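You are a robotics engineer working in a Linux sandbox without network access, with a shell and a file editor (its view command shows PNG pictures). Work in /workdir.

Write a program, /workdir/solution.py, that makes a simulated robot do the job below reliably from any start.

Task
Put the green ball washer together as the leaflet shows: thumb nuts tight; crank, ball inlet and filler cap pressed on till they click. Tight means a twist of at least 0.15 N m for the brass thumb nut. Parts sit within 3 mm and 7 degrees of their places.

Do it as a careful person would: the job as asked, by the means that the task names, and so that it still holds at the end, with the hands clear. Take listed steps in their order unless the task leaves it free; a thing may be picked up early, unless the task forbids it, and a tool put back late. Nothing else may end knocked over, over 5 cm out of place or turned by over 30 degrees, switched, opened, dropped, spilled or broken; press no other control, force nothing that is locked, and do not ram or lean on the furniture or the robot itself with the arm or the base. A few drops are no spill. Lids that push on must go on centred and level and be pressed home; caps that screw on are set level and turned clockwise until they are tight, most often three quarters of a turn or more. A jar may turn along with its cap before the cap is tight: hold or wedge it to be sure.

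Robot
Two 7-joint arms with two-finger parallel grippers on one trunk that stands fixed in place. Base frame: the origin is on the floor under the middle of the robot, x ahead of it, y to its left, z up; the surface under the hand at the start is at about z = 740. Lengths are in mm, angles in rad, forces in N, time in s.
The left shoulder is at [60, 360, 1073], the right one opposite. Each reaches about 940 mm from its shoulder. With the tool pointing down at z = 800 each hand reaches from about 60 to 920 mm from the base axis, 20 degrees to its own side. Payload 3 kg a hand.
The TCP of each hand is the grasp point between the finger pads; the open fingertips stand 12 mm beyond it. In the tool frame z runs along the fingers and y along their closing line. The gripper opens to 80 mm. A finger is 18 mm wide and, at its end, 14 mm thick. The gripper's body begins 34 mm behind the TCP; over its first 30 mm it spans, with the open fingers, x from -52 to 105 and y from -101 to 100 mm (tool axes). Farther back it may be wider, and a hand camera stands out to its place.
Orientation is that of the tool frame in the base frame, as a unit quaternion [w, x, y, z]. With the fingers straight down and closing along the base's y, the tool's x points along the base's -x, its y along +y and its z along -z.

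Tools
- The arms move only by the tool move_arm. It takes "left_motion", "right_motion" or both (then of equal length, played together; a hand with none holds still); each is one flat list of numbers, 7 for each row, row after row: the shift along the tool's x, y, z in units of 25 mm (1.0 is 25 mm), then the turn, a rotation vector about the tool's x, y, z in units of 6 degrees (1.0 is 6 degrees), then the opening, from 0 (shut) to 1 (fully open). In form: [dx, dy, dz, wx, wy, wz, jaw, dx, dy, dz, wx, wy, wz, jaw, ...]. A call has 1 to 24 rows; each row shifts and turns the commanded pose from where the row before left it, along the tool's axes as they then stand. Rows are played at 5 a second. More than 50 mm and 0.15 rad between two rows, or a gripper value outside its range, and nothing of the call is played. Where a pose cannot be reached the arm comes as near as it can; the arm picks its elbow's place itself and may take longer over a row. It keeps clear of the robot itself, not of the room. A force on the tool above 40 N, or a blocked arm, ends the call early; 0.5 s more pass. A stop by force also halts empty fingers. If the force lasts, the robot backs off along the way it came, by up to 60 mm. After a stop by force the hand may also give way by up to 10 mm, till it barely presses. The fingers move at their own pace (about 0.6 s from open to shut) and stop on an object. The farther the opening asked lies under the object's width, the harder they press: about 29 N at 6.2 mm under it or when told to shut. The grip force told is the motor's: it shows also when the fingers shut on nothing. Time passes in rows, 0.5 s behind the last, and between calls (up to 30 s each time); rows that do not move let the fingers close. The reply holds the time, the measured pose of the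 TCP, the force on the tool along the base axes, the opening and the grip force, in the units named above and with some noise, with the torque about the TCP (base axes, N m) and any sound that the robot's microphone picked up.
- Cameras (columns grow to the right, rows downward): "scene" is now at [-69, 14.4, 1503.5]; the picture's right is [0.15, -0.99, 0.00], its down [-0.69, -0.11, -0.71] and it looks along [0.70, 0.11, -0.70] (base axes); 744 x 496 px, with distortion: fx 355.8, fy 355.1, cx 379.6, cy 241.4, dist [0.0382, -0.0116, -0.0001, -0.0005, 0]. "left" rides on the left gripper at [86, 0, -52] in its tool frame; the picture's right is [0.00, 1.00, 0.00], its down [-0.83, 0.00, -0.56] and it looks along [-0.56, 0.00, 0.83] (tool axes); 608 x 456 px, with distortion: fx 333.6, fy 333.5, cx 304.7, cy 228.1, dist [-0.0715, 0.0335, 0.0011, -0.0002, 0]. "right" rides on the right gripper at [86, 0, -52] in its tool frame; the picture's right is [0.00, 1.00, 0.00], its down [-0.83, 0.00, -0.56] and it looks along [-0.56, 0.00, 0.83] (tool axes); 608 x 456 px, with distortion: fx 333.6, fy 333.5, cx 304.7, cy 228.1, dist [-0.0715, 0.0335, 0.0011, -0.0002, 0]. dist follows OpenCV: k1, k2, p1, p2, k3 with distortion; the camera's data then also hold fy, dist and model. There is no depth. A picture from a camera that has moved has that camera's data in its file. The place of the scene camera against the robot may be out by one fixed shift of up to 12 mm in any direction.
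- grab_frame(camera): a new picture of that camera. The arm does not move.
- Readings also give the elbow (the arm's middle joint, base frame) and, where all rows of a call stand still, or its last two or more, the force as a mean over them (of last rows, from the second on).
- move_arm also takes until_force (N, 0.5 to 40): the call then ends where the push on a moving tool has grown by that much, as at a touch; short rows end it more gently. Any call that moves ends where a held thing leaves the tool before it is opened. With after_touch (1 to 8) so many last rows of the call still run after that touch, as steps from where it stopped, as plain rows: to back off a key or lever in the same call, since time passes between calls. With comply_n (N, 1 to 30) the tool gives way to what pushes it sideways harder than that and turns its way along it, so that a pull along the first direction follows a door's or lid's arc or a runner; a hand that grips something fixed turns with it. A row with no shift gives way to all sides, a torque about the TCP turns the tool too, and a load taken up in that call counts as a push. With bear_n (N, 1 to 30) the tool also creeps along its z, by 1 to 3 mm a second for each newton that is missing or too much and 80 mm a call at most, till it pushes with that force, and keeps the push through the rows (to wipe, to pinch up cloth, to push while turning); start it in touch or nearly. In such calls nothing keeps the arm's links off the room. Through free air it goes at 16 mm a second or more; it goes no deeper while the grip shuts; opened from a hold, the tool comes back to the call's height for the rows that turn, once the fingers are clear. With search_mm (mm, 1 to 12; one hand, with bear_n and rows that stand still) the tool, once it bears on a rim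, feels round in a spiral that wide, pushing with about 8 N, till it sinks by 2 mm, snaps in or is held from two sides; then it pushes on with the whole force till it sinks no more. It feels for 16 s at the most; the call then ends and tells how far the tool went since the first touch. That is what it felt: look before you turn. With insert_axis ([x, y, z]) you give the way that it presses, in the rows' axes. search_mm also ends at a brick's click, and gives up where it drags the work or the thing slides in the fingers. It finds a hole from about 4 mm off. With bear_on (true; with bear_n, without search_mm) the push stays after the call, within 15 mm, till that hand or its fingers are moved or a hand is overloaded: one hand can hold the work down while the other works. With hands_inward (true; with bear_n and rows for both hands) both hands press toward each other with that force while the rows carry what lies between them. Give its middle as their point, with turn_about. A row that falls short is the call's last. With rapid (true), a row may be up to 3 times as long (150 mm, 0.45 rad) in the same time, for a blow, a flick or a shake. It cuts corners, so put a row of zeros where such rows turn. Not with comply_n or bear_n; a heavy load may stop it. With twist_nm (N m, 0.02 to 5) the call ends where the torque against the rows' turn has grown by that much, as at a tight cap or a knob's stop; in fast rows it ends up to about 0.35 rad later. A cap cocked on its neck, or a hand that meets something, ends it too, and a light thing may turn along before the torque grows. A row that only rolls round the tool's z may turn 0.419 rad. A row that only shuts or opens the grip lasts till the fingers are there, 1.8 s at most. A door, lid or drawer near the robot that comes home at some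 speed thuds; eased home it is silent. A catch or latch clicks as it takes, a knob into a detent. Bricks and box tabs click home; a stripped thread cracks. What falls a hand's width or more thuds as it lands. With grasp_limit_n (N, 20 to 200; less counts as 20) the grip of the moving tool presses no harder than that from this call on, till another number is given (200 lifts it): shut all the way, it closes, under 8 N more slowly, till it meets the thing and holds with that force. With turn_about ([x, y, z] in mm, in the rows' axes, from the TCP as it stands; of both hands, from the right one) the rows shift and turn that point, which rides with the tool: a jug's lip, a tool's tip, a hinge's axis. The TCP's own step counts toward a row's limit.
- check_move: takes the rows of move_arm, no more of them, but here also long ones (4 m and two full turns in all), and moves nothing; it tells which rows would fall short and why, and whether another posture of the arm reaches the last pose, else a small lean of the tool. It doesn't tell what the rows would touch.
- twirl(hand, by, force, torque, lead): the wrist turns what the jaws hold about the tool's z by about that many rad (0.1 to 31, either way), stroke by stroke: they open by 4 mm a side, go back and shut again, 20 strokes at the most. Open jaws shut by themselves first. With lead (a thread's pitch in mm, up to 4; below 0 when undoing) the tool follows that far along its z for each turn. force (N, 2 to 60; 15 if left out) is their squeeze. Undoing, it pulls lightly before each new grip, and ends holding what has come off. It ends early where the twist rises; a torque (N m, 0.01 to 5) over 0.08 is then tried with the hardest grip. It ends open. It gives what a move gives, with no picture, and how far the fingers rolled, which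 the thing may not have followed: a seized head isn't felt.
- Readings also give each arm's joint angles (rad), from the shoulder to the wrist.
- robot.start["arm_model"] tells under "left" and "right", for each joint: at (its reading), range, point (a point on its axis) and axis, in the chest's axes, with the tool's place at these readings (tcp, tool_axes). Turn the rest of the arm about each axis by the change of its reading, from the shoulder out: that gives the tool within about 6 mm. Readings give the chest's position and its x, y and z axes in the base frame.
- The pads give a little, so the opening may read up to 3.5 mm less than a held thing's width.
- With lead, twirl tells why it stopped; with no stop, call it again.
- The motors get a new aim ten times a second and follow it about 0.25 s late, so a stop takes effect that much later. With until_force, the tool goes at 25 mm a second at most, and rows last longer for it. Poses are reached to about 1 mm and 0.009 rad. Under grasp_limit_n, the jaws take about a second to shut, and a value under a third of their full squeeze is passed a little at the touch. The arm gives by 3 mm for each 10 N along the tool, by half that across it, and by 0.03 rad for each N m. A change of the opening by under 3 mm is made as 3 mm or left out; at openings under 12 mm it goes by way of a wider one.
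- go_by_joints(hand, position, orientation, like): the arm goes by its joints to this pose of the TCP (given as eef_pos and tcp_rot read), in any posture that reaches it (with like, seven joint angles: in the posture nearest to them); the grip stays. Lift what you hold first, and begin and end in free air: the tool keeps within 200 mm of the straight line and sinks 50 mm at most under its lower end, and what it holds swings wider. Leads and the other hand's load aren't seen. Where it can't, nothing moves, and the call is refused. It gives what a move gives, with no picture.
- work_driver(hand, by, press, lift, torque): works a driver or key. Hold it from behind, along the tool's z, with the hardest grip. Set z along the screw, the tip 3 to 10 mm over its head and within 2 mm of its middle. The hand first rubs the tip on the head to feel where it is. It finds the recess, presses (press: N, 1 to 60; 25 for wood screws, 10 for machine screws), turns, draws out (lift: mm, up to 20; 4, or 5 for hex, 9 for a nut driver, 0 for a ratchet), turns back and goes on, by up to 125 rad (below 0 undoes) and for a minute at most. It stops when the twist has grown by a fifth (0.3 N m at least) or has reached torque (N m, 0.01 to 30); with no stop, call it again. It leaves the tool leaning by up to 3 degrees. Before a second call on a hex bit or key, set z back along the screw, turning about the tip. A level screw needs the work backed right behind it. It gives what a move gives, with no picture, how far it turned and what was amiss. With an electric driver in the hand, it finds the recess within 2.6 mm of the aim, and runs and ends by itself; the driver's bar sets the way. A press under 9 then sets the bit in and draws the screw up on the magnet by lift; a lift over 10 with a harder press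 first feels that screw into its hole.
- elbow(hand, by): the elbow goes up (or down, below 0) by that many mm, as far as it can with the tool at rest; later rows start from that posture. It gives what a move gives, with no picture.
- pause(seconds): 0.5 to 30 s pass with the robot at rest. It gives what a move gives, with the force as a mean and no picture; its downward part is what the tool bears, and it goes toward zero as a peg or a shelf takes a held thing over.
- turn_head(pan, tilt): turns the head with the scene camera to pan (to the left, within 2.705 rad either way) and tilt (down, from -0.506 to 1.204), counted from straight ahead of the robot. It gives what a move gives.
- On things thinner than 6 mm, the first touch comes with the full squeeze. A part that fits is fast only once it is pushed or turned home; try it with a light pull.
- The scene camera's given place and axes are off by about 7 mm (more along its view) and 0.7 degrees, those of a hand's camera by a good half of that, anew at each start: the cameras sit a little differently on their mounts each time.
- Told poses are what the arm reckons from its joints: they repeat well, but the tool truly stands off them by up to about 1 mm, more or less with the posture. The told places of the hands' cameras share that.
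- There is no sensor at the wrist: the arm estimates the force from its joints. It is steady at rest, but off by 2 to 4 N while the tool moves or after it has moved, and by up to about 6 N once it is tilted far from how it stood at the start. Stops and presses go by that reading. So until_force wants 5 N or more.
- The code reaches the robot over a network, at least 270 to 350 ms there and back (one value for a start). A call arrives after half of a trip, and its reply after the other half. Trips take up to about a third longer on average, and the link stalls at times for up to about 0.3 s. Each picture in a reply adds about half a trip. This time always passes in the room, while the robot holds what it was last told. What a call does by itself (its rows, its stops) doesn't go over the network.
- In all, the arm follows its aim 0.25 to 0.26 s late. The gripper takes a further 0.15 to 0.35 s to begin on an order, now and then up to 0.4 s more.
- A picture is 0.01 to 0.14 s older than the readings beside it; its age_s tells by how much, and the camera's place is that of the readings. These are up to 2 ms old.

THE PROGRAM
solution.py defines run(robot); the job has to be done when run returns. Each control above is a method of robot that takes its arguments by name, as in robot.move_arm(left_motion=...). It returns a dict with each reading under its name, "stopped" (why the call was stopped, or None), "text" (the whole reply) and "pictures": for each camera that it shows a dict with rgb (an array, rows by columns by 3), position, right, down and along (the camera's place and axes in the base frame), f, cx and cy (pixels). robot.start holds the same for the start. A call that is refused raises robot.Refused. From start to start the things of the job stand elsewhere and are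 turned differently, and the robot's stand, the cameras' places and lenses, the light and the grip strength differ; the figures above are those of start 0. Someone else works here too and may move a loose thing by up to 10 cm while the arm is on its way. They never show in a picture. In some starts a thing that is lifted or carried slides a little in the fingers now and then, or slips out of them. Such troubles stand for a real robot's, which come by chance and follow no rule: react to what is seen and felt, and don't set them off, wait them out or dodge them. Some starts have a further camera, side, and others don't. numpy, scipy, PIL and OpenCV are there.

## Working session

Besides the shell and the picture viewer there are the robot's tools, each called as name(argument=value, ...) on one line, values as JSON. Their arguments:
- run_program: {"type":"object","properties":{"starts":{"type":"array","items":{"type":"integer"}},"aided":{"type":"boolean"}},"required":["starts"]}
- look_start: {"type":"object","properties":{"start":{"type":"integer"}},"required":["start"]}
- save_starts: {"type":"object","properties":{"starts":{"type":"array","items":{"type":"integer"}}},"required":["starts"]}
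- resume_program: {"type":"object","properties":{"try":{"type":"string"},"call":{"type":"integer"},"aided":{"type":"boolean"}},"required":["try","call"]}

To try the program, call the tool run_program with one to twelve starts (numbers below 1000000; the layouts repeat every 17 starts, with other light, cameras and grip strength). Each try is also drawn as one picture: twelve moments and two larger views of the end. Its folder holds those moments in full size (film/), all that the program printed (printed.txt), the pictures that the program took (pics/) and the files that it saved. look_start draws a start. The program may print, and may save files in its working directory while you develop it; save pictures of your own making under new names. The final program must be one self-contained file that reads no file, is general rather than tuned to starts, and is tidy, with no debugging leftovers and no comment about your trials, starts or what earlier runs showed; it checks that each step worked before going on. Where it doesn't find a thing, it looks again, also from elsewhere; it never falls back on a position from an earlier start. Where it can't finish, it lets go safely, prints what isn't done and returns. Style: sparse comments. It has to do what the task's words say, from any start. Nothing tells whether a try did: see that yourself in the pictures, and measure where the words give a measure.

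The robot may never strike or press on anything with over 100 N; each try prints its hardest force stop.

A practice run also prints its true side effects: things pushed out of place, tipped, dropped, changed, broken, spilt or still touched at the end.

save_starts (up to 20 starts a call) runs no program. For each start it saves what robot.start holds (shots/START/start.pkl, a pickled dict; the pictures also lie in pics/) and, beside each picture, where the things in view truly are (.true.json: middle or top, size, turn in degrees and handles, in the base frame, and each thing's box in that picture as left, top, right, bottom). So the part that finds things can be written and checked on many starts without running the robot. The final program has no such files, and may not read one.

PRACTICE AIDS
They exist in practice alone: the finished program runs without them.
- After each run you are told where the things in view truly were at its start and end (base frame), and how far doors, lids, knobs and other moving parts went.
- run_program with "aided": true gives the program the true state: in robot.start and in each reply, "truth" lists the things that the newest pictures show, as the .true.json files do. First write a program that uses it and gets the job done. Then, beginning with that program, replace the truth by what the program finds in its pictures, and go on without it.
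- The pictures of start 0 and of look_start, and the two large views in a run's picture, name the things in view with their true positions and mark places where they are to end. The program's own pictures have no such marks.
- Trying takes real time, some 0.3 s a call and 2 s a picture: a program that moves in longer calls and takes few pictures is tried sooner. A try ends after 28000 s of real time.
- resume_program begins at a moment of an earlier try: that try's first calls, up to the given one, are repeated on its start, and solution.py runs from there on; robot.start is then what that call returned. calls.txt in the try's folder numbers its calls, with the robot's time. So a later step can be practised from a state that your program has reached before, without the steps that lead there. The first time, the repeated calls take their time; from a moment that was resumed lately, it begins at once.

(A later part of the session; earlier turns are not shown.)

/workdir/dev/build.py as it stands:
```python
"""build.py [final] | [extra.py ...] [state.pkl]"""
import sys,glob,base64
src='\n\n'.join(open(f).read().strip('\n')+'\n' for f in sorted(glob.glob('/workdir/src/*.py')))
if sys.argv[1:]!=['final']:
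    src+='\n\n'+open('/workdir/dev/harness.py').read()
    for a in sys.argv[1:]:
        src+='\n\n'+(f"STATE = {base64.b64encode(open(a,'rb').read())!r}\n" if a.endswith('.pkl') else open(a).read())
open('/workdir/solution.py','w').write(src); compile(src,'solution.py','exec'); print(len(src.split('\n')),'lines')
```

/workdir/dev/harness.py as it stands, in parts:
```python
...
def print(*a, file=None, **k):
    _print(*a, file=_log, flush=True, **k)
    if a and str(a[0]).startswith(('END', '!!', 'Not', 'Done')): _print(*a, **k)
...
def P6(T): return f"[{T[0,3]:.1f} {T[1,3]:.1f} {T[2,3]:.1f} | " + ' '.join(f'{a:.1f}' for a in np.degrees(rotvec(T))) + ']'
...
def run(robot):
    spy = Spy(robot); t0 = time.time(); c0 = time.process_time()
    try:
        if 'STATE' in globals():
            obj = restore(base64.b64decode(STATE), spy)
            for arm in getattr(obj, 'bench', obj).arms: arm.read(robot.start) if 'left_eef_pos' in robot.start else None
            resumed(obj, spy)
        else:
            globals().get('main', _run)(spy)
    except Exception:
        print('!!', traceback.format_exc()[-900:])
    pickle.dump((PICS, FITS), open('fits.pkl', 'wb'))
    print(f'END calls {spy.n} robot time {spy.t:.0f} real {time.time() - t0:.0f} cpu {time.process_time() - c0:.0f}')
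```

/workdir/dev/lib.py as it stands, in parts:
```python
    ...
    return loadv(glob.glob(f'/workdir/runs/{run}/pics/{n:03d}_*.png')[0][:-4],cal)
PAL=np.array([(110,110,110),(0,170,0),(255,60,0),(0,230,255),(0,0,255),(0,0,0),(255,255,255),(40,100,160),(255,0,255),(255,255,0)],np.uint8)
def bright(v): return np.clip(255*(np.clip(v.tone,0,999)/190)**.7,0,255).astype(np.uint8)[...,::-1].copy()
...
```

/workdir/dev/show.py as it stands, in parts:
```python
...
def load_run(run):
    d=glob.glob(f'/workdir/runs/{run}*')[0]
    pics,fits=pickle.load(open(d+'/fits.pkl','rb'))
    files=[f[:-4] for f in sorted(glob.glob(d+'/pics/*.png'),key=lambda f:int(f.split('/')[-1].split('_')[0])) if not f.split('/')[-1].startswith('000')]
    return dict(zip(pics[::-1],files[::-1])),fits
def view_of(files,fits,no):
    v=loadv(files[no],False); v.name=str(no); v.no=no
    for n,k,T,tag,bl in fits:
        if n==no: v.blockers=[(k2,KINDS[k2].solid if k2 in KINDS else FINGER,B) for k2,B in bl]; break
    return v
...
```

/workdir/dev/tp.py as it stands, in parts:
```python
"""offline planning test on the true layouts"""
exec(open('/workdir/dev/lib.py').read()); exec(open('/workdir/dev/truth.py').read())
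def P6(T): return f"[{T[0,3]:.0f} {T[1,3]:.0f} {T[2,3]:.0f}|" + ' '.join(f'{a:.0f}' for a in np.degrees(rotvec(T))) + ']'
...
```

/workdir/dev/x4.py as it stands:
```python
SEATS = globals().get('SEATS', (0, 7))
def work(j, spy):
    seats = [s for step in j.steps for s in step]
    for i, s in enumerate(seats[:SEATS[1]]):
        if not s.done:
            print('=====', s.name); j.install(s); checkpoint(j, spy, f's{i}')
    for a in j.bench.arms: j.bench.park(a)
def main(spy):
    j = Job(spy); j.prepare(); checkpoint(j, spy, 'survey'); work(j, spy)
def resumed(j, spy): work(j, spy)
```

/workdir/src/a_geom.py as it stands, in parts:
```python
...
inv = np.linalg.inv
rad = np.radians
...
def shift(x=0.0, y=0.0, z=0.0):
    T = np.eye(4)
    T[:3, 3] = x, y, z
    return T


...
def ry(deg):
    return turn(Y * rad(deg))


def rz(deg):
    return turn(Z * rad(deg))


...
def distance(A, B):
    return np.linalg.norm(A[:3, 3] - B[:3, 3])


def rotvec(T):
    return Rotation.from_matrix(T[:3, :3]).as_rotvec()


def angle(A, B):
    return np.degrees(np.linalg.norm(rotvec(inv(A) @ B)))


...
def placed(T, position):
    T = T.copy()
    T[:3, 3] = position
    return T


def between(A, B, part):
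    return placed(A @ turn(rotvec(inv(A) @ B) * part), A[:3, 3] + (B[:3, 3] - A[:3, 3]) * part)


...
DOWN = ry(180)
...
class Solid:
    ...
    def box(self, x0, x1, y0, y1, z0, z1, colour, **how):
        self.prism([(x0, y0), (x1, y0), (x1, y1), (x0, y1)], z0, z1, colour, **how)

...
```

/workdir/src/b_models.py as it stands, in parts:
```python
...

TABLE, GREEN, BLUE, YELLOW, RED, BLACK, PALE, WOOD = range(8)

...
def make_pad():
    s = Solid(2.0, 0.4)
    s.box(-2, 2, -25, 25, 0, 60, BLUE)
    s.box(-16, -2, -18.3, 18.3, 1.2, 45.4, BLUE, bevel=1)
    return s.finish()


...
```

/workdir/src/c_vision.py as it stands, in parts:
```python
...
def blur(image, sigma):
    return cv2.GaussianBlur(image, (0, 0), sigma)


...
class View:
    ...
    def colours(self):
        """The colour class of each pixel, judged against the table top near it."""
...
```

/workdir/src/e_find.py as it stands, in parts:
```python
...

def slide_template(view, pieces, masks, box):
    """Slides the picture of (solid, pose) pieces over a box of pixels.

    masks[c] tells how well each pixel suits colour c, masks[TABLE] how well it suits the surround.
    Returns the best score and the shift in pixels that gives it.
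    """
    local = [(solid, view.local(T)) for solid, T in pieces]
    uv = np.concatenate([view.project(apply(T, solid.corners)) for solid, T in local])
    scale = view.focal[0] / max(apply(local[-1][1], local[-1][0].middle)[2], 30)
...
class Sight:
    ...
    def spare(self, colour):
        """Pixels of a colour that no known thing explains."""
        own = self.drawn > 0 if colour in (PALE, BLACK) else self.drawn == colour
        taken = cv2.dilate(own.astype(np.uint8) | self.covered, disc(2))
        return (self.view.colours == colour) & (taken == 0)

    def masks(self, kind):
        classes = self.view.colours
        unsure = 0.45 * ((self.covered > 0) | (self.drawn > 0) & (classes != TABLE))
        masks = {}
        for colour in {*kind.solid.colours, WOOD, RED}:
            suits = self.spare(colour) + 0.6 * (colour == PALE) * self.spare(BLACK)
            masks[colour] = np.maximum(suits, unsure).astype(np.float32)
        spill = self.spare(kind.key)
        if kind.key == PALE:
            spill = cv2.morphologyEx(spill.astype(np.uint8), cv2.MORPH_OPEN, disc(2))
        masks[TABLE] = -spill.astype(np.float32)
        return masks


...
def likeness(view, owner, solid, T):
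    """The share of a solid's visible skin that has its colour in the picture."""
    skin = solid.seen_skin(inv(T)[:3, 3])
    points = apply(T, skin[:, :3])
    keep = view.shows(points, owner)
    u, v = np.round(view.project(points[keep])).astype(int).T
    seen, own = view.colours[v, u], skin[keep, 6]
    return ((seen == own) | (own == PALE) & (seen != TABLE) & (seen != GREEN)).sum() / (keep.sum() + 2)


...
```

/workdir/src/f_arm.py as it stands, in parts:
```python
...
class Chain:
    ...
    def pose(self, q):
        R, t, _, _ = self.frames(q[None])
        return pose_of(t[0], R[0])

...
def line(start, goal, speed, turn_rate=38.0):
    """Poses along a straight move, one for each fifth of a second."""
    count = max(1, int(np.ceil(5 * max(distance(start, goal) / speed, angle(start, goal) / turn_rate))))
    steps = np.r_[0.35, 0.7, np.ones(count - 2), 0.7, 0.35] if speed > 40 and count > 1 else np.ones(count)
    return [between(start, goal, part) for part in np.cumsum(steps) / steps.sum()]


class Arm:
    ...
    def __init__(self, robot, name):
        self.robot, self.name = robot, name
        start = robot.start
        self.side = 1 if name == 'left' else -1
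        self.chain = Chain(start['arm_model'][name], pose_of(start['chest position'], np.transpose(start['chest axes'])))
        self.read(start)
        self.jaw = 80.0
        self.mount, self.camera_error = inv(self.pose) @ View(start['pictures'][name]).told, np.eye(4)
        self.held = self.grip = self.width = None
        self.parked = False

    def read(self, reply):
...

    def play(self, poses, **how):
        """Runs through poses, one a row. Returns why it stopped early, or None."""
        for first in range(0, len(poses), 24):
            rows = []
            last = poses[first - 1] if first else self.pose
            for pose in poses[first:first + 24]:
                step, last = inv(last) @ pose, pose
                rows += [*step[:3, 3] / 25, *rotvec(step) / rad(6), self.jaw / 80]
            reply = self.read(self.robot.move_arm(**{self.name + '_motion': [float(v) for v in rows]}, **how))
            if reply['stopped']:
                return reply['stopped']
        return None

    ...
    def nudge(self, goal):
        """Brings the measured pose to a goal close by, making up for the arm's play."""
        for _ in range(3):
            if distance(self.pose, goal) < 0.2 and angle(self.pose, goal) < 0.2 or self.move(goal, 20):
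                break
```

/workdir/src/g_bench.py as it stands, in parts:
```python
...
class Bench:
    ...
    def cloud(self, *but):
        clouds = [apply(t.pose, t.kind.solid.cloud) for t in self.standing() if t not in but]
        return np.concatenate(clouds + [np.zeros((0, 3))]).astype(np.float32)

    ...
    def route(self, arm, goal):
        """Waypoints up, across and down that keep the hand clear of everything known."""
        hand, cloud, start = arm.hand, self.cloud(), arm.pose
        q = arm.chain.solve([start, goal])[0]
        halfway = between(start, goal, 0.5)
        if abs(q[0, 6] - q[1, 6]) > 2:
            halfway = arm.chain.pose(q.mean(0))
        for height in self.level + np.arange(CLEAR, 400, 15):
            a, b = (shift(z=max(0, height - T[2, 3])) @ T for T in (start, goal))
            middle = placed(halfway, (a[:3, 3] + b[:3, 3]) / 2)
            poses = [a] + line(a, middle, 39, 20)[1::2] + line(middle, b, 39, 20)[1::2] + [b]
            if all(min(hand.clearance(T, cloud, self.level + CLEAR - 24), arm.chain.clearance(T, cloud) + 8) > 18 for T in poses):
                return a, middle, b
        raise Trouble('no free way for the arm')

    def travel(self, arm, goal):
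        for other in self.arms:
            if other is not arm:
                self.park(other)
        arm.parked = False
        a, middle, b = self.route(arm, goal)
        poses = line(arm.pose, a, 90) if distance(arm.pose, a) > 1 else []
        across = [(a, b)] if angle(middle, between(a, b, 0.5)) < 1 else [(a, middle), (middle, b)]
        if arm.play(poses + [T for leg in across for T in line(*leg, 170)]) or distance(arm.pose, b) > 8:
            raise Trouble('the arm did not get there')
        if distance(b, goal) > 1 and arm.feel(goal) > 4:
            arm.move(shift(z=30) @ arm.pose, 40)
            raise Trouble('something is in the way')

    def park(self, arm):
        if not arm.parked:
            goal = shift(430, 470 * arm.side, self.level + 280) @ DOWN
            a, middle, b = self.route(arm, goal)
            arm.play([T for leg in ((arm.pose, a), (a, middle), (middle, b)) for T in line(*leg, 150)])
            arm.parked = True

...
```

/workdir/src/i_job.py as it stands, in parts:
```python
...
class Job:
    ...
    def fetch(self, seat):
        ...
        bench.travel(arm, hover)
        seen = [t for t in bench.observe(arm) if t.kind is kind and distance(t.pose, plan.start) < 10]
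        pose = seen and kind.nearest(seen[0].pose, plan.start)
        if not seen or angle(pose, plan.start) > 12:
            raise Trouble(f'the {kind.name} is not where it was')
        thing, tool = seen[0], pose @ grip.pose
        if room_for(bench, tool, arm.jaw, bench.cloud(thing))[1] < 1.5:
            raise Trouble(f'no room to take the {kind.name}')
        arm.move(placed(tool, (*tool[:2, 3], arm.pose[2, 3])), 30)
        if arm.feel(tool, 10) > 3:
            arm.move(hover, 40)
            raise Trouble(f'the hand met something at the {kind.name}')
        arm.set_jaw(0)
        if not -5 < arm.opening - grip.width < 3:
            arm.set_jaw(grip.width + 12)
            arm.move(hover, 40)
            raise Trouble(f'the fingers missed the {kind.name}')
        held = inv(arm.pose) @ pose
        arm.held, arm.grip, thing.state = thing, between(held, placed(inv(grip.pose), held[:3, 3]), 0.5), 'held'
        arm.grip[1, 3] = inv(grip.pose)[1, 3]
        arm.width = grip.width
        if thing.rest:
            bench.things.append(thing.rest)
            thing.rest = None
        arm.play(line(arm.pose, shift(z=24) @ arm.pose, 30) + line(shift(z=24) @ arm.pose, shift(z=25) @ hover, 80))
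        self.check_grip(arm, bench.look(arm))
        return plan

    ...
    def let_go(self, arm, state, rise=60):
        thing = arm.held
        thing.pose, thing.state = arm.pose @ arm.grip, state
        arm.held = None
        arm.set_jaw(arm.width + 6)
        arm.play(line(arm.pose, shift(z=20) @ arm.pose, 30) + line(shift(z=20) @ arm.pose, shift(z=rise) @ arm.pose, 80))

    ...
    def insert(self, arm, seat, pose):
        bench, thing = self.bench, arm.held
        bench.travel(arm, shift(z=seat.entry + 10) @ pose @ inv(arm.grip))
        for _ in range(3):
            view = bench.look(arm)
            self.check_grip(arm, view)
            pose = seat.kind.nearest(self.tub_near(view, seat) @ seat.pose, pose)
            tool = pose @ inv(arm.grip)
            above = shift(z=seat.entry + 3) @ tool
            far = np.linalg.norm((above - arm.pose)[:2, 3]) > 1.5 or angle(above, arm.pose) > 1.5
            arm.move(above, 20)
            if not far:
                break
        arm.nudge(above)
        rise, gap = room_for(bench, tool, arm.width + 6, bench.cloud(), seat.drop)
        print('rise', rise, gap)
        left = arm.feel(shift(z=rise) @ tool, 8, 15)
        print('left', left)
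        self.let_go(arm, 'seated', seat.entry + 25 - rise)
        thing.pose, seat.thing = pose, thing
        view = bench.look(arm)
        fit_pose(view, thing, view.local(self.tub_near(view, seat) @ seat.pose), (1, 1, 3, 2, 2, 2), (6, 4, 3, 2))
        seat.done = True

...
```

View /workdir/v/a.png

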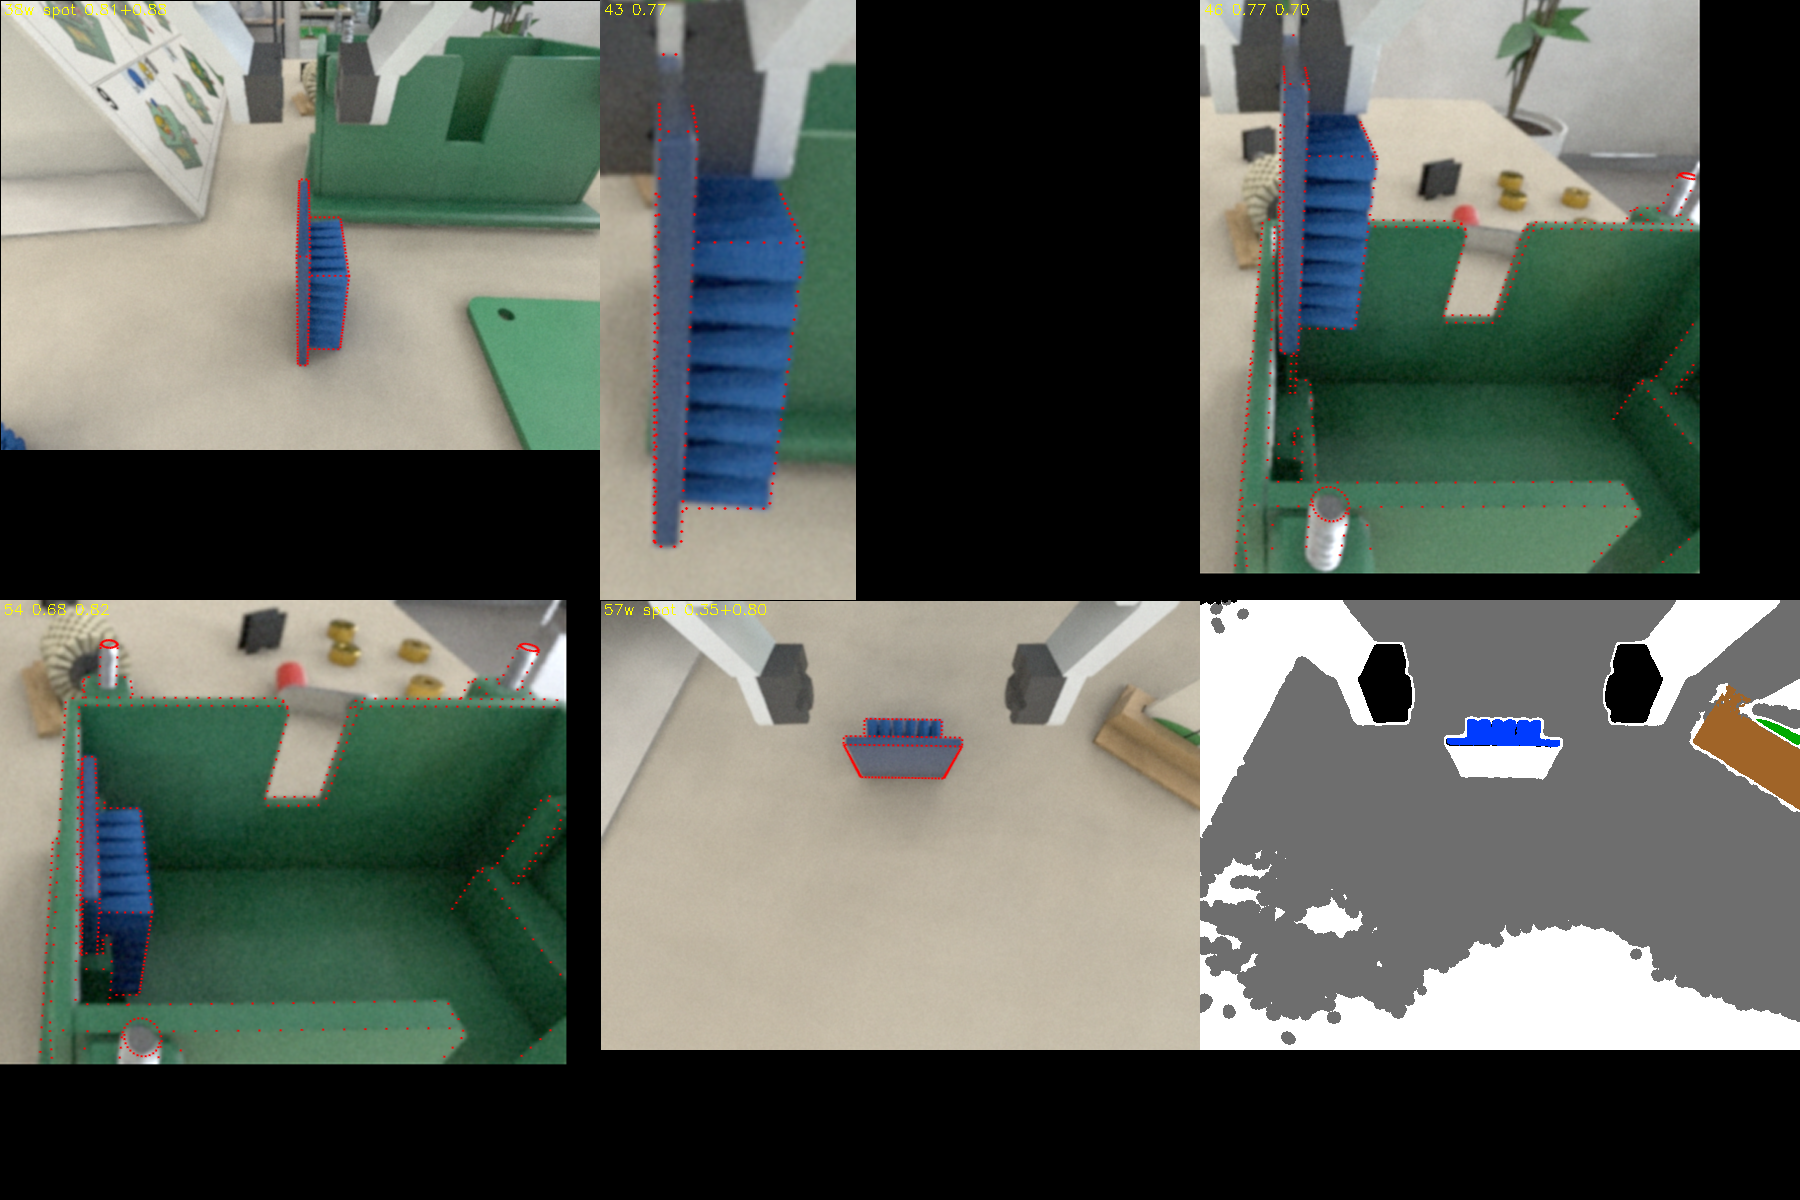

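```bash
cd /workdir; cat > dev/x5.py <<'E'
VERBOSE=0
def resumed(j, spy):
    b=j.bench; arm=b.arms[0]
    G=shift(780,120,940)@rz(-90)@ry(20)@DOWN
    b.travel(arm,G)
    cmd=arm.pose.copy()
    def go(tag,steps,**how):
        nonlocal cmd
        before=arm.pose.copy(); rows=[]
        for d in steps: rows+=[*(before[:3,:3].T@np.array(d,float))/25,0,0,0,arm.jaw/80]
        arm.read(spy.move_arm(left_motion=[float(v) for v in rows],**how))
        tot=np.sum(steps,0); cmd=shift(*tot)@cmd
        print(f'{tag:10s} ask {tot} got {(arm.pose-before)[:3,3]} vs chain {(arm.pose-cmd)[:3,3]} rot {np.degrees(rotvec(arm.pose@inv(cmd)))} F {arm.force}')
    def pause():
        before=arm.pose.copy(); arm.read(spy.pause(seconds=1)); print(f'pause      got {(arm.pose-before)[:3,3]} F {arm.force}')
    print('start off', (arm.pose-G)[:3,3])
    pause(); pause()
    for i in range(3): go('zero',[(0,0,0)])
    for d in (0.5,0.5,0.5,0.5,-0.5,-0.5,-0.5,-0.5,1,1,-1,-1,2,-2): go('y',[(0,d,0)])
    pause()
    for d in (0.5,0.5,0.5,-0.5,-0.5,-0.5,2,-2): go('x',[(d,0,0)])
    go('down',[(0,0,-3)]*8); pause(); go('zero',[(0,0,0)]); go('up',[(0,0,3)]*8); pause(); go('zero',[(0,0,0)])
    go('down u',[(0,0,-3)]*8,until_force=8); pause(); go('zero',[(0,0,0)]); go('up',[(0,0,3)]*8+[(0,0,0)]*3); go('zero',[(0,0,0)])
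    go('down',[(0,0,-1)]*8); go('down',[(0,0,-1)]*8); go('down',[(0,0,-1)]*8)
E
python3 dev/build.py dev/x5.py runs/013_start0/state_0036_survey.pkl
cat > /tmp/a.py <<'E'
exec(open('/workdir/dev/show.py').read().split("if __name__")[0])
files,fits=load_run('013')
for no,pts in ((57,[(300,165),(300,141),(300,128),(450,300),(100,400),(300,400)]),(38,[(303,280),(330,300),(330,250),(450,300)])):
    v=view_of(files,fits,no); log=np.log(blur(v.tone,.7)+8)[::-1,::-1]
    for x,y in pts:
        l=log[int(y*608/600),int(x*608/600)]; print(no,x,y,l[0]-l[1],l[2]-l[1],l.mean())
E
python3 /tmp/a.py
```

```text
1628 lines
57 300 165 -0.064861774 0.14781952 4.1232967
57 300 141 -0.3347423 0.39857864 3.982077
57 300 128 -0.55100393 0.57730246 3.806758
57 450 300 0.057853222 -0.1456976 4.830625
57 100 400 0.070595264 -0.14578104 4.812774
57 300 400 0.060804367 -0.15118647 4.8503137
38 303 280 -0.26121306 0.36483264 3.9642162
38 330 300 -0.81687665 0.625422 3.6730673
38 330 250 -0.80200696 0.6227944 3.8729193
38 450 300 0.03277445 -0.14245367 4.742964
```

resume_program(try="013_start0", call=36)

```text
start 0: the program ran to its end; ended at 156 s after 43 calls; force stops 0; side effects: none; picture: runs/014_start0/film.png
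truly, at the start (base frame, mm): blue brush pad middle [805.0, 197.0, 770.0], turned -88.0 degrees; white lower bearing middle [603.0, -77.0, 748.0], turned -86.0 degrees; black upper bearing middle [662.0, -227.0, 756.0], turned -66.0 degrees; blue brush pad middle [902.0, 277.0, 770.0], turned -55.0 degrees; white lower bearing middle [785.0, -58.0, 748.0], turned -89.0 degrees; black upper bearing middle [825.0, -309.0, 756.0], turned -58.0 degrees; cream brush roller middle [805.0, -166.0, 772.0], turned 13.0 degrees; green washer lid middle [643.0, 258.0, 752.0], turned -91.0 degrees; white flag sign middle [799.0, 402.0, 780.0], turned -87.0 degrees; red-handled crank middle [642.0, -143.0, 750.0], turned -14.0 degrees; brass thumb nut middle [541.0, -214.0, 746.0], turned -89.0 degrees; brass thumb nut middle [586.0, -249.0, 746.0], turned -84.0 degrees; brass thumb nut middle [563.0, -158.0, 746.0], turned -107.0 degrees; brass thumb nut middle [601.0, -208.0, 746.0], turned -95.0 degrees; yellow ball inlet middle [589.0, 419.0, 755.0], turned -69.0 degrees; blue filler cap middle [688.0, 404.0, 750.0], turned -56.0 degrees
truly, at the end (base frame, mm): blue brush pad middle [805.0, 197.0, 770.0], turned -88.0 degrees; white lower bearing middle [603.0, -77.0, 748.0], turned -86.0 degrees; black upper bearing middle [662.0, -227.0, 756.0], turned -66.0 degrees; blue brush pad middle [902.0, 277.0, 770.0], turned -55.0 degrees; white lower bearing middle [785.0, -58.0, 748.0], turned -89.0 degrees; black upper bearing middle [825.0, -309.0, 756.0], turned -58.0 degrees; cream brush roller middle [805.0, -166.0, 772.0], turned 13.0 degrees; green washer lid middle [643.0, 258.0, 752.0], turned -91.0 degrees; white flag sign middle [799.0, 402.0, 780.0],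 turned -87.0 degrees; red-handled crank middle [642.0, -143.0, 750.0], turned -14.0 degrees; brass thumb nut middle [541.0, -214.0, 746.0], turned -89.0 degrees; brass thumb nut middle [586.0, -249.0, 746.0], turned -84.0 degrees; brass thumb nut middle [563.0, -158.0, 746.0], turned -107.0 degrees; brass thumb nut middle [601.0, -208.0, 746.0], turned -95.0 degrees; yellow ball inlet middle [589.0, 419.0, 755.0], turned -69.0 degrees; blue filler cap middle [688.0, 404.0, 750.0], turned -56.0 degrees
END calls 79 robot time 156 real 32 cpu 0
```

```bash
cd /workdir; cat runs/014_start0/log.txt | cut -c1-160
```

```text
start off [ 0.3 -0.6 -0.9]
pause      got [ 0.  -0.1  0.4] F [-2.3 -2.6  0. ]
pause      got [0. 0. 0.] F [-2.4 -2.4  0. ]
zero       ask [0 0 0] got [0. 0. 0.] vs chain [ 0.  -0.1  0.4] rot [-0.15 -0.01  0.08] F [-2.4 -2.4 -0.1]
zero       ask [0 0 0] got [0. 0. 0.] vs chain [ 0.  -0.1  0.4] rot [-0.15 -0.01  0.08] F [-2.4 -2.4 -0.2]
zero       ask [0 0 0] got [0. 0. 0.] vs chain [ 0.  -0.1  0.4] rot [-0.15 -0.01  0.08] F [-2.2 -2.4  0. ]
y          ask [0.  0.5 0. ] got [-0.5  1.1  0.1] vs chain [-0.5  0.5  0.5] rot [-0.16 -0.03  0.16] F [-1.6 -1.5 -0.1]
y          ask [0.  0.5 0. ] got [ 0.  -0.1  0. ] vs chain [-0.5 -0.1  0.5] rot [-0.16 -0.03  0.16] F [-2.  -1.6 -0.3]
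y          ask [0.  0.5 0. ] got [ 1.2  1.4 -0.1] vs chain [0.7 0.8 0.4] rot [-0.16 -0.03  0.16] F [-2.9 -2.3  0.4]
y          ask [0.  0.5 0. ] got [ 0.  -0.2  0.1] vs chain [0.7 0.1 0.5] rot [-0.16 -0.03  0.16] F [-2.9 -2.3  0.5]
y          ask [ 0.  -0.5  0. ] got [ 0.   0.1 -0.1] vs chain [0.7 0.7 0.4] rot [-0.16 -0.03  0.16] F [-2.8 -2.1  0.5]
y          ask [ 0.  -0.5  0. ] got [-0.2 -1.4  0. ] vs chain [ 0.5 -0.2  0.4] rot [-0.16 -0.03  0.16] F [-2.6 -1.4  0.1]
y          ask [ 0.  -0.5  0. ] got [ 0.   0.2 -0.2] vs chain [0.5 0.5 0.2] rot [-0.16 -0.03  0.16] F [-2.7 -1.3 -0.2]
y          ask [ 0.  -0.5  0. ] got [-0.7 -1.2  0. ] vs chain [-0.2 -0.2  0.2] rot [-0.15 -0.01  0.08] F [-2.8 -2.1  0.1]
y          ask [0 1 0] got [ 0.2  1.5 -0.1] vs chain [0.  0.3 0.1] rot [-0.15 -0.01  0.08] F [-3.8 -1.7  0.9]
y          ask [0 1 0] got [0.2 1.1 0.6] vs chain [0.2 0.4 0.7] rot [-0.16 -0.03  0.16] F [-3.3 -0.8  0.9]
y          ask [ 0 -1  0] got [-0.1 -1.3 -0.3] vs chain [0.1 0.1 0.4] rot [-0.15 -0.01  0.08] F [-3.4 -1.2  1.2]
y          ask [ 0 -1  0] got [ 0.2 -1.   0.3] vs chain [0.3 0.1 0.7] rot [-0.16 -0.03  0.16] F [-3.1 -1.2  1.1]
y          ask [0 2 0] got [-0.3  2.3 -0.1] vs chain [0.  0.4 0.6] rot [-0.16 -0.03  0.16] F [-1.8 -1.4  0.8]
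y          ask [ 0 -2  0] got [ 0.3 -2.4 -0.2] vs chain [0.3 0.  0.4] rot [-0.15 -0.01  0.08] F [-2.1 -0.6  0.4]
pause      got [0.1 0.2 0.1] F [-2.4 -0.5  0.1]
x          ask [0.5 0.  0. ] got [0. 0. 0.] vs chain [-0.1  0.2  0.5] rot [-0.16 -0.03  0.16] F [-2.3 -0.8  0.2]
x          ask [0.5 0.  0. ] got [ 0.6  0.2 -0.2] vs chain [0.  0.4 0.3] rot [-0.16 -0.03  0.16] F [-2.4 -1.1  0.2]
x          ask [0.5 0.  0. ] got [0.  0.1 0. ] vs chain [-0.5  0.5  0.3] rot [-0.16 -0.03  0.16] F [-2.3 -0.9  0.4]
x          ask [-0.5  0.   0. ] got [0. 0. 0.] vs chain [0.  0.5 0.3] rot [-0.16 -0.03  0.16] F [-2.5 -0.8  0.4]
x          ask [-0.5  0.   0. ] got [0. 0. 0.] vs chain [0.5 0.5 0.3] rot [-0.16 -0.03  0.16] F [-2.3 -0.9  0.2]
x          ask [-0.5  0.   0. ] got [-0.7 -0.3  0.2] vs chain [0.3 0.2 0.5] rot [-0.15 -0.01  0.08] F [-2.1 -0.7  0.2]
x          ask [2 0 0] got [1.9 0.3 0. ] vs chain [0.2 0.5 0.5] rot [-0.16 -0.03  0.16] F [-2.2 -1.  -0.2]
x          ask [-2  0  0] got [-2.  -0.3  0.1] vs chain [0.2 0.2 0.6] rot [-0.15 -0.01  0.08] F [-2.1 -2.   0.5]
down       ask [  0   0 -24] got [ -0.1  -0.2 -24. ] vs chain [0.1 0.  0.6] rot [-0.16 -0.03  0.16] F [-1.4 -0.6  0.5]
pause      got [0. 0. 0.] F [-1.4 -0.7  0.5]
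zero       ask [0 0 0] got [0. 0. 0.] vs chain [0.1 0.  0.6] rot [-0.16 -0.03  0.16] F [-1.3 -0.7  0.6]
up         ask [ 0  0 24] got [-0.1  0.  24.2] vs chain [0.  0.  0.8] rot [-0.16 -0.03  0.16] F [-0.4 -2.7  0.4]
pause      got [-0.1  0.2 -0.3] F [-0.6 -2.6  0.4]
zero       ask [0 0 0] got [0. 0. 0.] vs chain [-0.1  0.2  0.5] rot [-0.16 -0.03  0.16] F [-0.5 -2.7  0.4]
down u     ask [  0   0 -24] got [  0.6  -0.2 -23.5] vs chain [0.5 0.  1. ] rot [-0.16 -0.03  0.16] F [-2.  -1.5  0.8]
pause      got [0. 0. 0.] F [-1.9 -1.5  1. ]
zero       ask [0 0 0] got [0. 0. 0.] vs chain [0.5 0.  1. ] rot [-0.16 -0.03  0.16] F [-2.  -1.4  0.7]
up         ask [ 0  0 24] got [-0.6  0.  23.7] vs chain [-0.1  0.   0.7] rot [-0.16 -0.03  0.16] F [-1.4 -0.8  0.4]
zero       ask [0 0 0] got [0. 0. 0.] vs chain [-0.1  0.   0.7] rot [-0.16 -0.03  0.16] F [-1.6 -0.4  0.6]
down       ask [ 0  0 -8] got [-0.1  0.1 -7.2] vs chain [-0.2  0.1  1.5] rot [-0.16 -0.03  0.16] F [-1.2 -1.7  1.5]
down       ask [ 0  0 -8] got [ 0.7  0.8 -7.9] vs chain [0.5 0.9 1.6] rot [-0.16 -0.03  0.16] F [-1.7 -1.5  1. ]
down       ask [ 0  0 -8] got [ 0.3 -0.3 -7.8] vs chain [0.8 0.6 1.8] rot [-0.16 -0.03  0.16] F [-0.8 -1.7  1.3]
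END calls 79 robot time 156 real 32 cpu 0
```

```bash
cd /workdir; python3 - <<'E'
def sub(p,a,b,n=1):
    s=open(p).read(); assert a in s,(p,a); open(p,'w').write(s.replace(a,b))
sub('src/b_models.py',"TABLE, GREEN, BLUE, YELLOW, RED, BLACK, PALE, WOOD = range(8)","TABLE, GREEN, BLUE, YELLOW, RED, BLACK, PALE, WOOD, SLATE = range(9)")
sub('src/b_models.py',"s.box(-2, 2, -25, 25, 0, 60, BLUE)","s.box(-2, 2, -25, 25, 0, 60, SLATE)")
sub('src/e_find.py',"def slide_template(","""SUITS = np.eye(SLATE + 1, dtype=np.float32)    # how well a colour of a model goes with each colour class
SUITS[PALE, BLACK], SUITS[SLATE, [BLUE, PALE, BLACK]] = 0.6, (1, 0.7, 0.7)


def slide_template(""")
sub('src/e_find.py',"own = self.drawn > 0 if colour in (PALE, BLACK) else self.drawn == colour","own = self.drawn > 0 if colour in (PALE, BLACK) else SUITS[self.drawn, colour] > 0")
sub('src/e_find.py',"suits = self.spare(colour) + 0.6 * (colour == PALE) * self.spare(BLACK)","suits = sum(SUITS[colour, seen] * self.spare(seen) for seen in np.flatnonzero(SUITS[colour]))")
sub('src/e_find.py',"""    seen, own = view.colours[v, u], skin[keep, 6]
    return ((seen == own) | (own""","""    seen, own = view.colours[v, u], skin[keep, 6].astype(int)
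    return ((SUITS[own, seen] > 0) | (own""")
s=open('src/f_arm.py').read()
i=s.index("    def play(self, poses")
s=s[:i]+'''    def play(self, poses, touching=False, **how):
        """Runs through poses, one a row, from the pose last aimed at. Returns why it stopped early, or None."""
        for first in range(0, len(poses), 24):
            path = [self.aim, *poses[first:first + 24]]
            steps = [inv(a) @ b for a, b in zip(path, path[1:])]
            rows = [float(v) for step in steps for v in (*step[:3, 3] / 25, *rotvec(step) / rad(6), self.jaw / 80)]
            stopped = self.read(self.robot.move_arm(**{self.name + '_motion': rows}, **how))['stopped']
            if stopped or distance(path[-1], self.pose) > 6:
                fine = [between(a, b, part) for a, b in zip(path, path[1:]) for part in np.linspace(0, 1, 12)]
                near = min(fine, key=lambda T: distance(T, self.pose) + angle(T, self.pose))
                self.aim = near if 'until_force' in how and distance(near, self.pose) < 3 else self.pose
                return stopped or 'fell short'
            self.aim = between(path[-1], self.pose, 0 if touching else 0.4)
        return None

    def move(self, goal, speed=120.0, **how):
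        return self.play(line(self.aim, goal, speed), **how)

    def feel(self, goal, force=12.0, speed=25.0):
        """Moves slowly till a touch; returns how far from the goal it ended."""
        self.move(goal, speed, touching=True, until_force=force)
        return distance(self.pose, goal)

    def set_jaw(self, opening):
        if opening != self.jaw:
            self.jaw = float(np.clip(opening, 0, 80))
            self.play([self.aim], touching=True)

    def line_up(self, goal):
        """Comes down on a goal till the reading is right over it, since the arm sticks in tiny moves."""
        aim = goal
        for _ in range(4):
            self.play(line(self.aim, shift(z=5) @ aim, 25) + line(shift(z=5) @ aim, aim, 25), touching=True)
            miss = (goal - self.pose)[:2, 3]
            if np.linalg.norm(miss) < 0.35:
                break
            aim = shift(*0.8 * miss) @ aim
        self.aim = shift(*(goal - self.aim)[:2, 3]) @ self.aim
'''
s=s.replace("        self.jaw = 80.0\n","        self.aim, self.jaw = self.pose, 80.0\n")
open('src/f_arm.py','w').write(s)
sub('src/g_bench.py',"hand, cloud, start = arm.hand, self.cloud(), arm.pose","hand, cloud, start = arm.hand, self.cloud(), arm.aim")
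sub('src/g_bench.py',"poses = line(arm.pose, a, 90) if distance(arm.pose, a) > 1 else []","poses = line(arm.aim, a, 90) if distance(arm.aim, a) > 1 else []")
sub('src/g_bench.py',"arm.move(shift(z=30) @ arm.pose, 40)","arm.move(shift(z=30) @ arm.aim, 40)")
sub('src/g_bench.py',"((arm.pose, a), (a, middle)","((arm.aim, a), (a, middle)")
s=open('src/i_job.py').read()
s=s.replace("arm.move(placed(tool, (*tool[:2, 3], arm.pose[2, 3])), 30)","arm.move(placed(tool, (*tool[:2, 3], arm.aim[2, 3])), 30)")
s=s.replace("line(arm.pose, shift(z=24) @ arm.pose, 30) + line(shift(z=24) @ arm.pose,","line(arm.aim, shift(z=24) @ arm.aim, 30) + line(shift(z=24) @ arm.aim,")
s=s.replace("line(arm.pose, shift(z=20) @ arm.pose, 30) + line(shift(z=20) @ arm.pose, shift(z=rise) @ arm.pose, 80)","line(arm.aim, shift(z=20) @ arm.aim, 30) + line(shift(z=20) @ arm.aim, shift(z=rise) @ arm.aim, 80)")
s=s.replace("""            arm.move(above, 20)
            if not far:
                break
        arm.nudge(above)""","""            if not far:
                break
            arm.move(shift(z=7) @ above, 25)
        arm.line_up(above); print('above', P6(above @ DOWN), 'miss', (arm.pose - above)[:3, 3], angle(arm.pose, above))""")
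s=s.replace("arm.feel(shift(z=rise) @ tool, 8, 15)","arm.feel(shift(z=rise) @ tool, 8)")
open('src/i_job.py','w').write(s)
sub('dev/harness.py',"arm.read(robot.start) if 'left_eef_pos' in robot.start else None","arm.read(robot.start) if 'left_eef_pos' in robot.start else None; arm.aim = getattr(arm, 'aim', arm.pose)")
sub('dev/lib.py',"(255,0,255),(255,255,0)]","(160,110,90),(255,255,0)]")
E
python3 dev/build.py dev/x4.py runs/013_start0/state_0036_survey.pkl
```

```text
1625 lines
```

resume_program(try="013_start0", call=36)

```text
start 0: the program ran to its end; ended at 224 s after 62 calls; force stops 0; side effects: none; picture: runs/015_start0/film.png
truly, at the start (base frame, mm): blue brush pad middle [805.0, 197.0, 770.0], turned -88.0 degrees; white lower bearing middle [603.0, -77.0, 748.0], turned -86.0 degrees; black upper bearing middle [662.0, -227.0, 756.0], turned -66.0 degrees; blue brush pad middle [902.0, 277.0, 770.0], turned -55.0 degrees; white lower bearing middle [785.0, -58.0, 748.0], turned -89.0 degrees; black upper bearing middle [825.0, -309.0, 756.0], turned -58.0 degrees; cream brush roller middle [805.0, -166.0, 772.0], turned 13.0 degrees; green washer lid middle [643.0, 258.0, 752.0], turned -91.0 degrees; white flag sign middle [799.0, 402.0, 780.0], turned -87.0 degrees; red-handled crank middle [642.0, -143.0, 750.0], turned -14.0 degrees; brass thumb nut middle [541.0, -214.0, 746.0], turned -89.0 degrees; brass thumb nut middle [586.0, -249.0, 746.0], turned -84.0 degrees; brass thumb nut middle [563.0, -158.0, 746.0], turned -107.0 degrees; brass thumb nut middle [601.0, -208.0, 746.0], turned -95.0 degrees; yellow ball inlet middle [589.0, 419.0, 755.0], turned -69.0 degrees; blue filler cap middle [688.0, 404.0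, 750.0], turned -56.0 degrees
truly, at the end (base frame, mm): blue brush pad middle [795.0, 50.0, 809.0], turned -90.0 degrees; white lower bearing middle [720.0, -3.0, 800.0], turned -90.0 degrees; black upper bearing middle [662.0, -227.0, 756.0], turned -66.0 degrees; blue brush pad middle [644.0, 50.0, 809.0], turned 90.0 degrees; white lower bearing middle [732.0, -98.0, 748.0], turned -82.0 degrees; black upper bearing middle [825.0, -309.0, 756.0], turned -58.0 degrees; cream brush roller middle [805.0, -166.0, 772.0], turned 13.0 degrees; green washer lid middle [643.0, 258.0, 752.0], turned -91.0 degrees; white flag sign middle [799.0, 402.0, 780.0], turned -87.0 degrees; red-handled crank middle [642.0, -143.0, 750.0], turned -14.0 degrees; brass thumb nut middle [541.0, -214.0, 746.0], turned -89.0 degrees; brass thumb nut middle [586.0, -249.0, 746.0], turned -84.0 degrees; brass thumb nut middle [563.0, -158.0, 746.0], turned -107.0 degrees; brass thumb nut middle [601.0, -208.0, 746.0], turned -95.0 degrees; yellow ball inlet middle [589.0, 419.0, 755.0], turned -69.0 degrees; blue filler cap middle [688.0, 404.0, 750.0], turned -56.0 degrees
!! Traceback (most recent call last):
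  File "solution.py", line 1603, in run
    resumed(obj, spy)
    ~~~~~~~^^^^^^^^^^
  File "solution.py", line 1621, in resumed
    def resumed(j, spy): work(j, spy)
                         ~~~~^^^^^^^^
  File "solution.py", line 1617, in work
    print('=====', s.name); j.install(s); checkpoint(j, spy, f's{i}')
                            ~~~~~~~~~^^^
  File "solution.py", line 1507, in install
    raise Trouble('gave up')
<run_path>.Trouble: gave up

END calls 98 robot time 223 real 107 cpu 8
```

```bash
cd /workdir; sed -n '/=====/,/Traceback/p' runs/015_start0/log.txt | grep -v ' pic ' | sed "s/{'until_force': \(.*\)}/u\1/; s/ q3 [-0-9.]*//" | cut -c1-200 | tail -n +18
```

```text
  #48 116s move l n10 [801.4, 48.2, 857.1] F[1.2, 0.6, 0.5] o3.4 g28.8 u8 
left 0.4006336534654886
  #49 118s move l n1 [800.5, 46.9, 857.1] F[0.1, -0.4, -0.3] o10.4 g0.0  
  #50 121s move l n10 [800.8, 47.1, 926.5] F[-1.6, -1.1, 0.3] o10.4 g0.1  
     fit tub [0.1 -0.2 0.2 | 0.0 0.0 -0.1] share 0.70 like 0.98
     fit brush pad [0.2 0.2 0.9 | -0.7 -0.3 -0.1] share 0.92 like 0.90
===== near brush pad
PLAN near brush pad 0.4s cost 19.2 left w50 from [905.4 280.8 740.1 | 0.0 0.0 35.8] to [636.9 49.4 777.3 | 0.0 0.0 179.9] direct True tool [905.4 280.8 801.2 | 37.5 12.1 -140.1] -> [636.9 49.4 838.4 |
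  #52 125s move l n12 [904.7, 280.8, 855.8] F[-2.6, 0.4, 1.4] o62.2 g0.1  
  #53 126s move l n2 [905.7, 280.8, 846.9] F[-1.7, -1.4, 2.8] o62.2 g0.1 u12.0 
     spot brush pad [901.4 277.3 770.1] yaw 35 0.76+0.81 vis 1.00 range 173
     observe 0.2s +brush pad 
  #55 128s move l n1 [907.5, 280.9, 846.0] F[-2.6, -1.8, 1.3] o62.2 g0.0  
  #56 131s move l n9 [907.4, 280.9, 801.7] F[-2.2, -0.7, 2.1] o62.2 g0.0 u10 
  #57 133s move l n1 [907.3, 280.5, 801.5] F[-1.7, -0.7, 2.3] o49.3 g29.0  
  #58 136s move l n9 [905.5, 280.6, 871.9] F[-1.4, -2.5, 0.5] o49.3 g28.1  
     fit brush pad [0.2 0.1 -1.8 | 0.1 0.2 -0.2] share 0.81 like 0.99
  #60 142s move l n24 [717.8, 118.8, 930.3] F[-2.9, -1.7, -0.1] o49.3 g29.1  
  #61 145s move l n7 [637.2, 48.8, 931.0] F[-2.4, -1.6, -0.5] o49.3 g28.7  
  #62 146s move l n4 [637.1, 48.7, 912.2] F[-1.1, -1.2, 1.3] o49.3 g29.0 u12.0 
     fit brush pad [0.6 0.0 1.7 | -0.1 -0.4 -0.1] share 0.78 like 0.97
     fit tub [0.1 0.2 0.0 | -0.0 0.0 0.0] share 0.74 like 0.81
  #64 148s move l n2 [637.8, 48.8, 903.9] F[-2.0, -1.3, 0.6] o49.3 g29.3  
  #65 150s move l n3 [638.2, 49.7, 904.2] F[-2.9, -1.4, 0.8] o49.3 g29.4  
above [638.0 49.5 903.9 | 0.1 29.7 0.1] miss [0.19 0.22 0.34] 0.2763873003268962
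rise 16.0 3.7598877
  #66 153s move l n10 [637.9, 50.0, 854.7] F[-1.8, -0.3, -0.4] o49.3 g28.7 u8 
left 0.5535651680360947
  #67 154s move l n1 [637.9, 50.0, 854.5] F[-1.8, -0.1, -0.1] o56.3 g0.0  
  #68 157s move l n10 [637.5, 49.6, 926.1] F[-0.8, -0.3, 1.1] o56.3 g0.0  
     fit tub [0.2 0.1 -0.0 | -0.0 -0.0 -0.0] share 0.79 like 0.86
     fit brush pad [-0.2 0.0 0.1 | 0.0 1.0 0.5] share 0.72 like 0.85
===== right lower bearing
PLAN right lower bearing 1.3s cost 4.6 right w13.8 from [602.3 -77.8 739.9 | 0.0 0.0 4.0] to [718.8 -3.3 791.1 | 0.0 0.0 -0.1] direct True tool [602.3 -77.8 756.9 | 0.0 -0.0 4.0] -> [718.8 -3.3 808.1 
  #70 164s move l n21 [428.9, 469.8, 1019.1] F[-0.3, -2.1, 0.6] o56.3 g0.1  
  #71 168s move r n16 [601.9, -77.8, 841.2] F[-1.1, -1.5, -0.9] o25.8 g0.0  
     spot thumb nut [ 562.  -157.6  746.1] yaw -0 0.83+0.85 vis 1.00 range 173
     spot lower bearing [602.  -77.3 748.1] yaw 4 0.74+0.92 vis 1.00 range 172
     observe 0.4s cran0.9 nut1.2 bear1.4 bear2.0 +thumb nut +lower bearing 
  #73 170s move r n1 [601.9, -78.2, 841.5] F[-0.9, -1.5, -0.7] o25.8 g0.0  
  #74 175s move r n17 [602.2, -77.4, 757.1] F[-0.5, 0.3, 0.1] o25.8 g0.0 u10 
  #75 176s move r n1 [602.2, -77.5, 757.2] F[-0.5, 0.2, 0.1] o13.7 g29.2  
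  #76 180s move r n12 [602.0, -79.0, 865.2] F[-0.9, -1.5, -0.5] o13.7 g28.7  
     fit lower bearing [0.8 -0.1 -0.4 | 0.1 1.1 -0.0] share 0.87 like 0.98
  #78 183s move r n11 [717.0, -3.0, 885.1] F[0.4, -0.5, 0.2] o13.7 g28.9  
  #79 185s move r n4 [718.0, -2.9, 867.0] F[0.0, 0.3, -1.3] o13.7 g29.4 u12.0 
     fit lower bearing [-0.4 -0.0 0.3 | -0.0 -0.4 0.1] share 0.85 like 0.99
     fit tub [0.3 0.3 0.1 | -0.0 -0.0 0.0] share 0.58 like 0.97
  #81 187s move r n2 [718.2, -2.5, 859.8] F[-0.6, 0.2, 0.2] o13.7 g28.8  
  #82 188s move r n3 [719.0, -3.5, 859.6] F[-0.5, -1.3, 0.0] o13.7 g28.9  
  #83 190s move r n3 [719.1, -2.4, 860.1] F[-1.4, -0.8, 0.7] o13.7 g29.6  
  #84 192s move r n3 [718.6, -3.4, 859.4] F[-0.5, -1.9, -0.5] o13.7 g29.0  
above [718.8 -2.9 859.4 | 0.1 -0.8 -0.1] miss [-0.23 -0.48 -0.02] 0.5304561783321031
rise 2.0 5.0808716
  #85 194s move r n10 [719.0, -2.7, 810.8] F[0.0, -0.9, 1.6] o13.7 g29.3 u8 
left 0.4697626332719779
  #86 196s move r n1 [719.0, -2.7, 810.7] F[-0.3, -0.8, 2.3] o19.6 g0.1  
  #87 199s move r n10 [718.8, -3.2, 882.1] F[-0.3, 0.2, 1.5] o19.6 g0.0  
     fit tub [0.4 0.2 0.0 | -0.0 0.0 0.1] share 0.63 like 0.98
     fit lower bearing [-0.6 -0.2 1.9 | -0.2 0.1 0.1] share 0.92 like 0.93
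===== left lower bearing
PLAN left lower bearing 1.7s cost 39.1 right w36 from [782.3 -58.5 739.9 | 0.0 0.0 1.3] to [568.5 118.7 740.1 | 0.0 0.0 -45.0] direct False tool [782.3 -58.5 760.0 | 18.1 -26.2 67.6] -> [568.5 118.7 7
  #89 205s move r n12 [782.6, -58.5, 870.5] F[-0.6, -1.4, 0.3] o47.6 g0.1  
  #90 207s move r n6 [782.4, -58.5, 840.9] F[-2.2, -1.8, -1.1] o47.6 g0.2 u12.0 
     observe 0.3s bear2.4 
  #92 209s move r n1 [784.4, -59.5, 840.9] F[-1.4, -1.3, -1.1] o47.6 g0.0  
  #93 213s move r n17 [784.2, -59.3, 760.1] F[-1.0, -0.8, 0.1] o47.6 g0.1 u10 
  #94 215s move r n1 [784.3, -59.5, 760.2] F[-0.9, -0.8, 0.0] o0.0 g22.8  
  #95 217s move r n1 [784.3, -59.5, 760.2] F[-1.0, -0.8, 0.0] o48.4 g0.1  
  #96 220s move r n11 [782.6, -59.3, 841.4] F[-1.0, -1.9, 0.3] o48.4 g0.0  
the fingers missed the lower bearing
PLAN left lower bearing 1.7s cost 39.1 right w36 from [784.6 -59.3 739.9 | 0.0 0.0 1.2] to [568.5 118.7 740.1 | 0.0 0.0 -45.0] direct False tool [784.6 -59.3 760.0 | 18.1 -26.2 67.5] -> [568.5 118.7 7
  #97 223s move r n1 [784.7, -59.7, 841.6] F[-1.4, -1.6, -0.4] o48.4 g0.0  
     spot lower bearing [731.6 -99.  748.1] yaw 9 0.48+0.94 vis 0.20 range 114
     observe 0.4s  LOST lower bearing [784.56 -59.33 747.89]
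the lower bearing is not where it was
no lower bearing was found
no lower bearing was found
no lower bearing was found
no lower bearing was found
!! Traceback (most recent call last):
    print('=====', s.name); j.install(s); checkpoint(j, spy, f's{i}')
                            ~~~~~~~~~^^^
  File "solution.py", line 1507, in install
    raise Trouble('gave up')
<run_path>.Trouble: gave up

END calls 98 robot time 223 real 107 cpu 8
```

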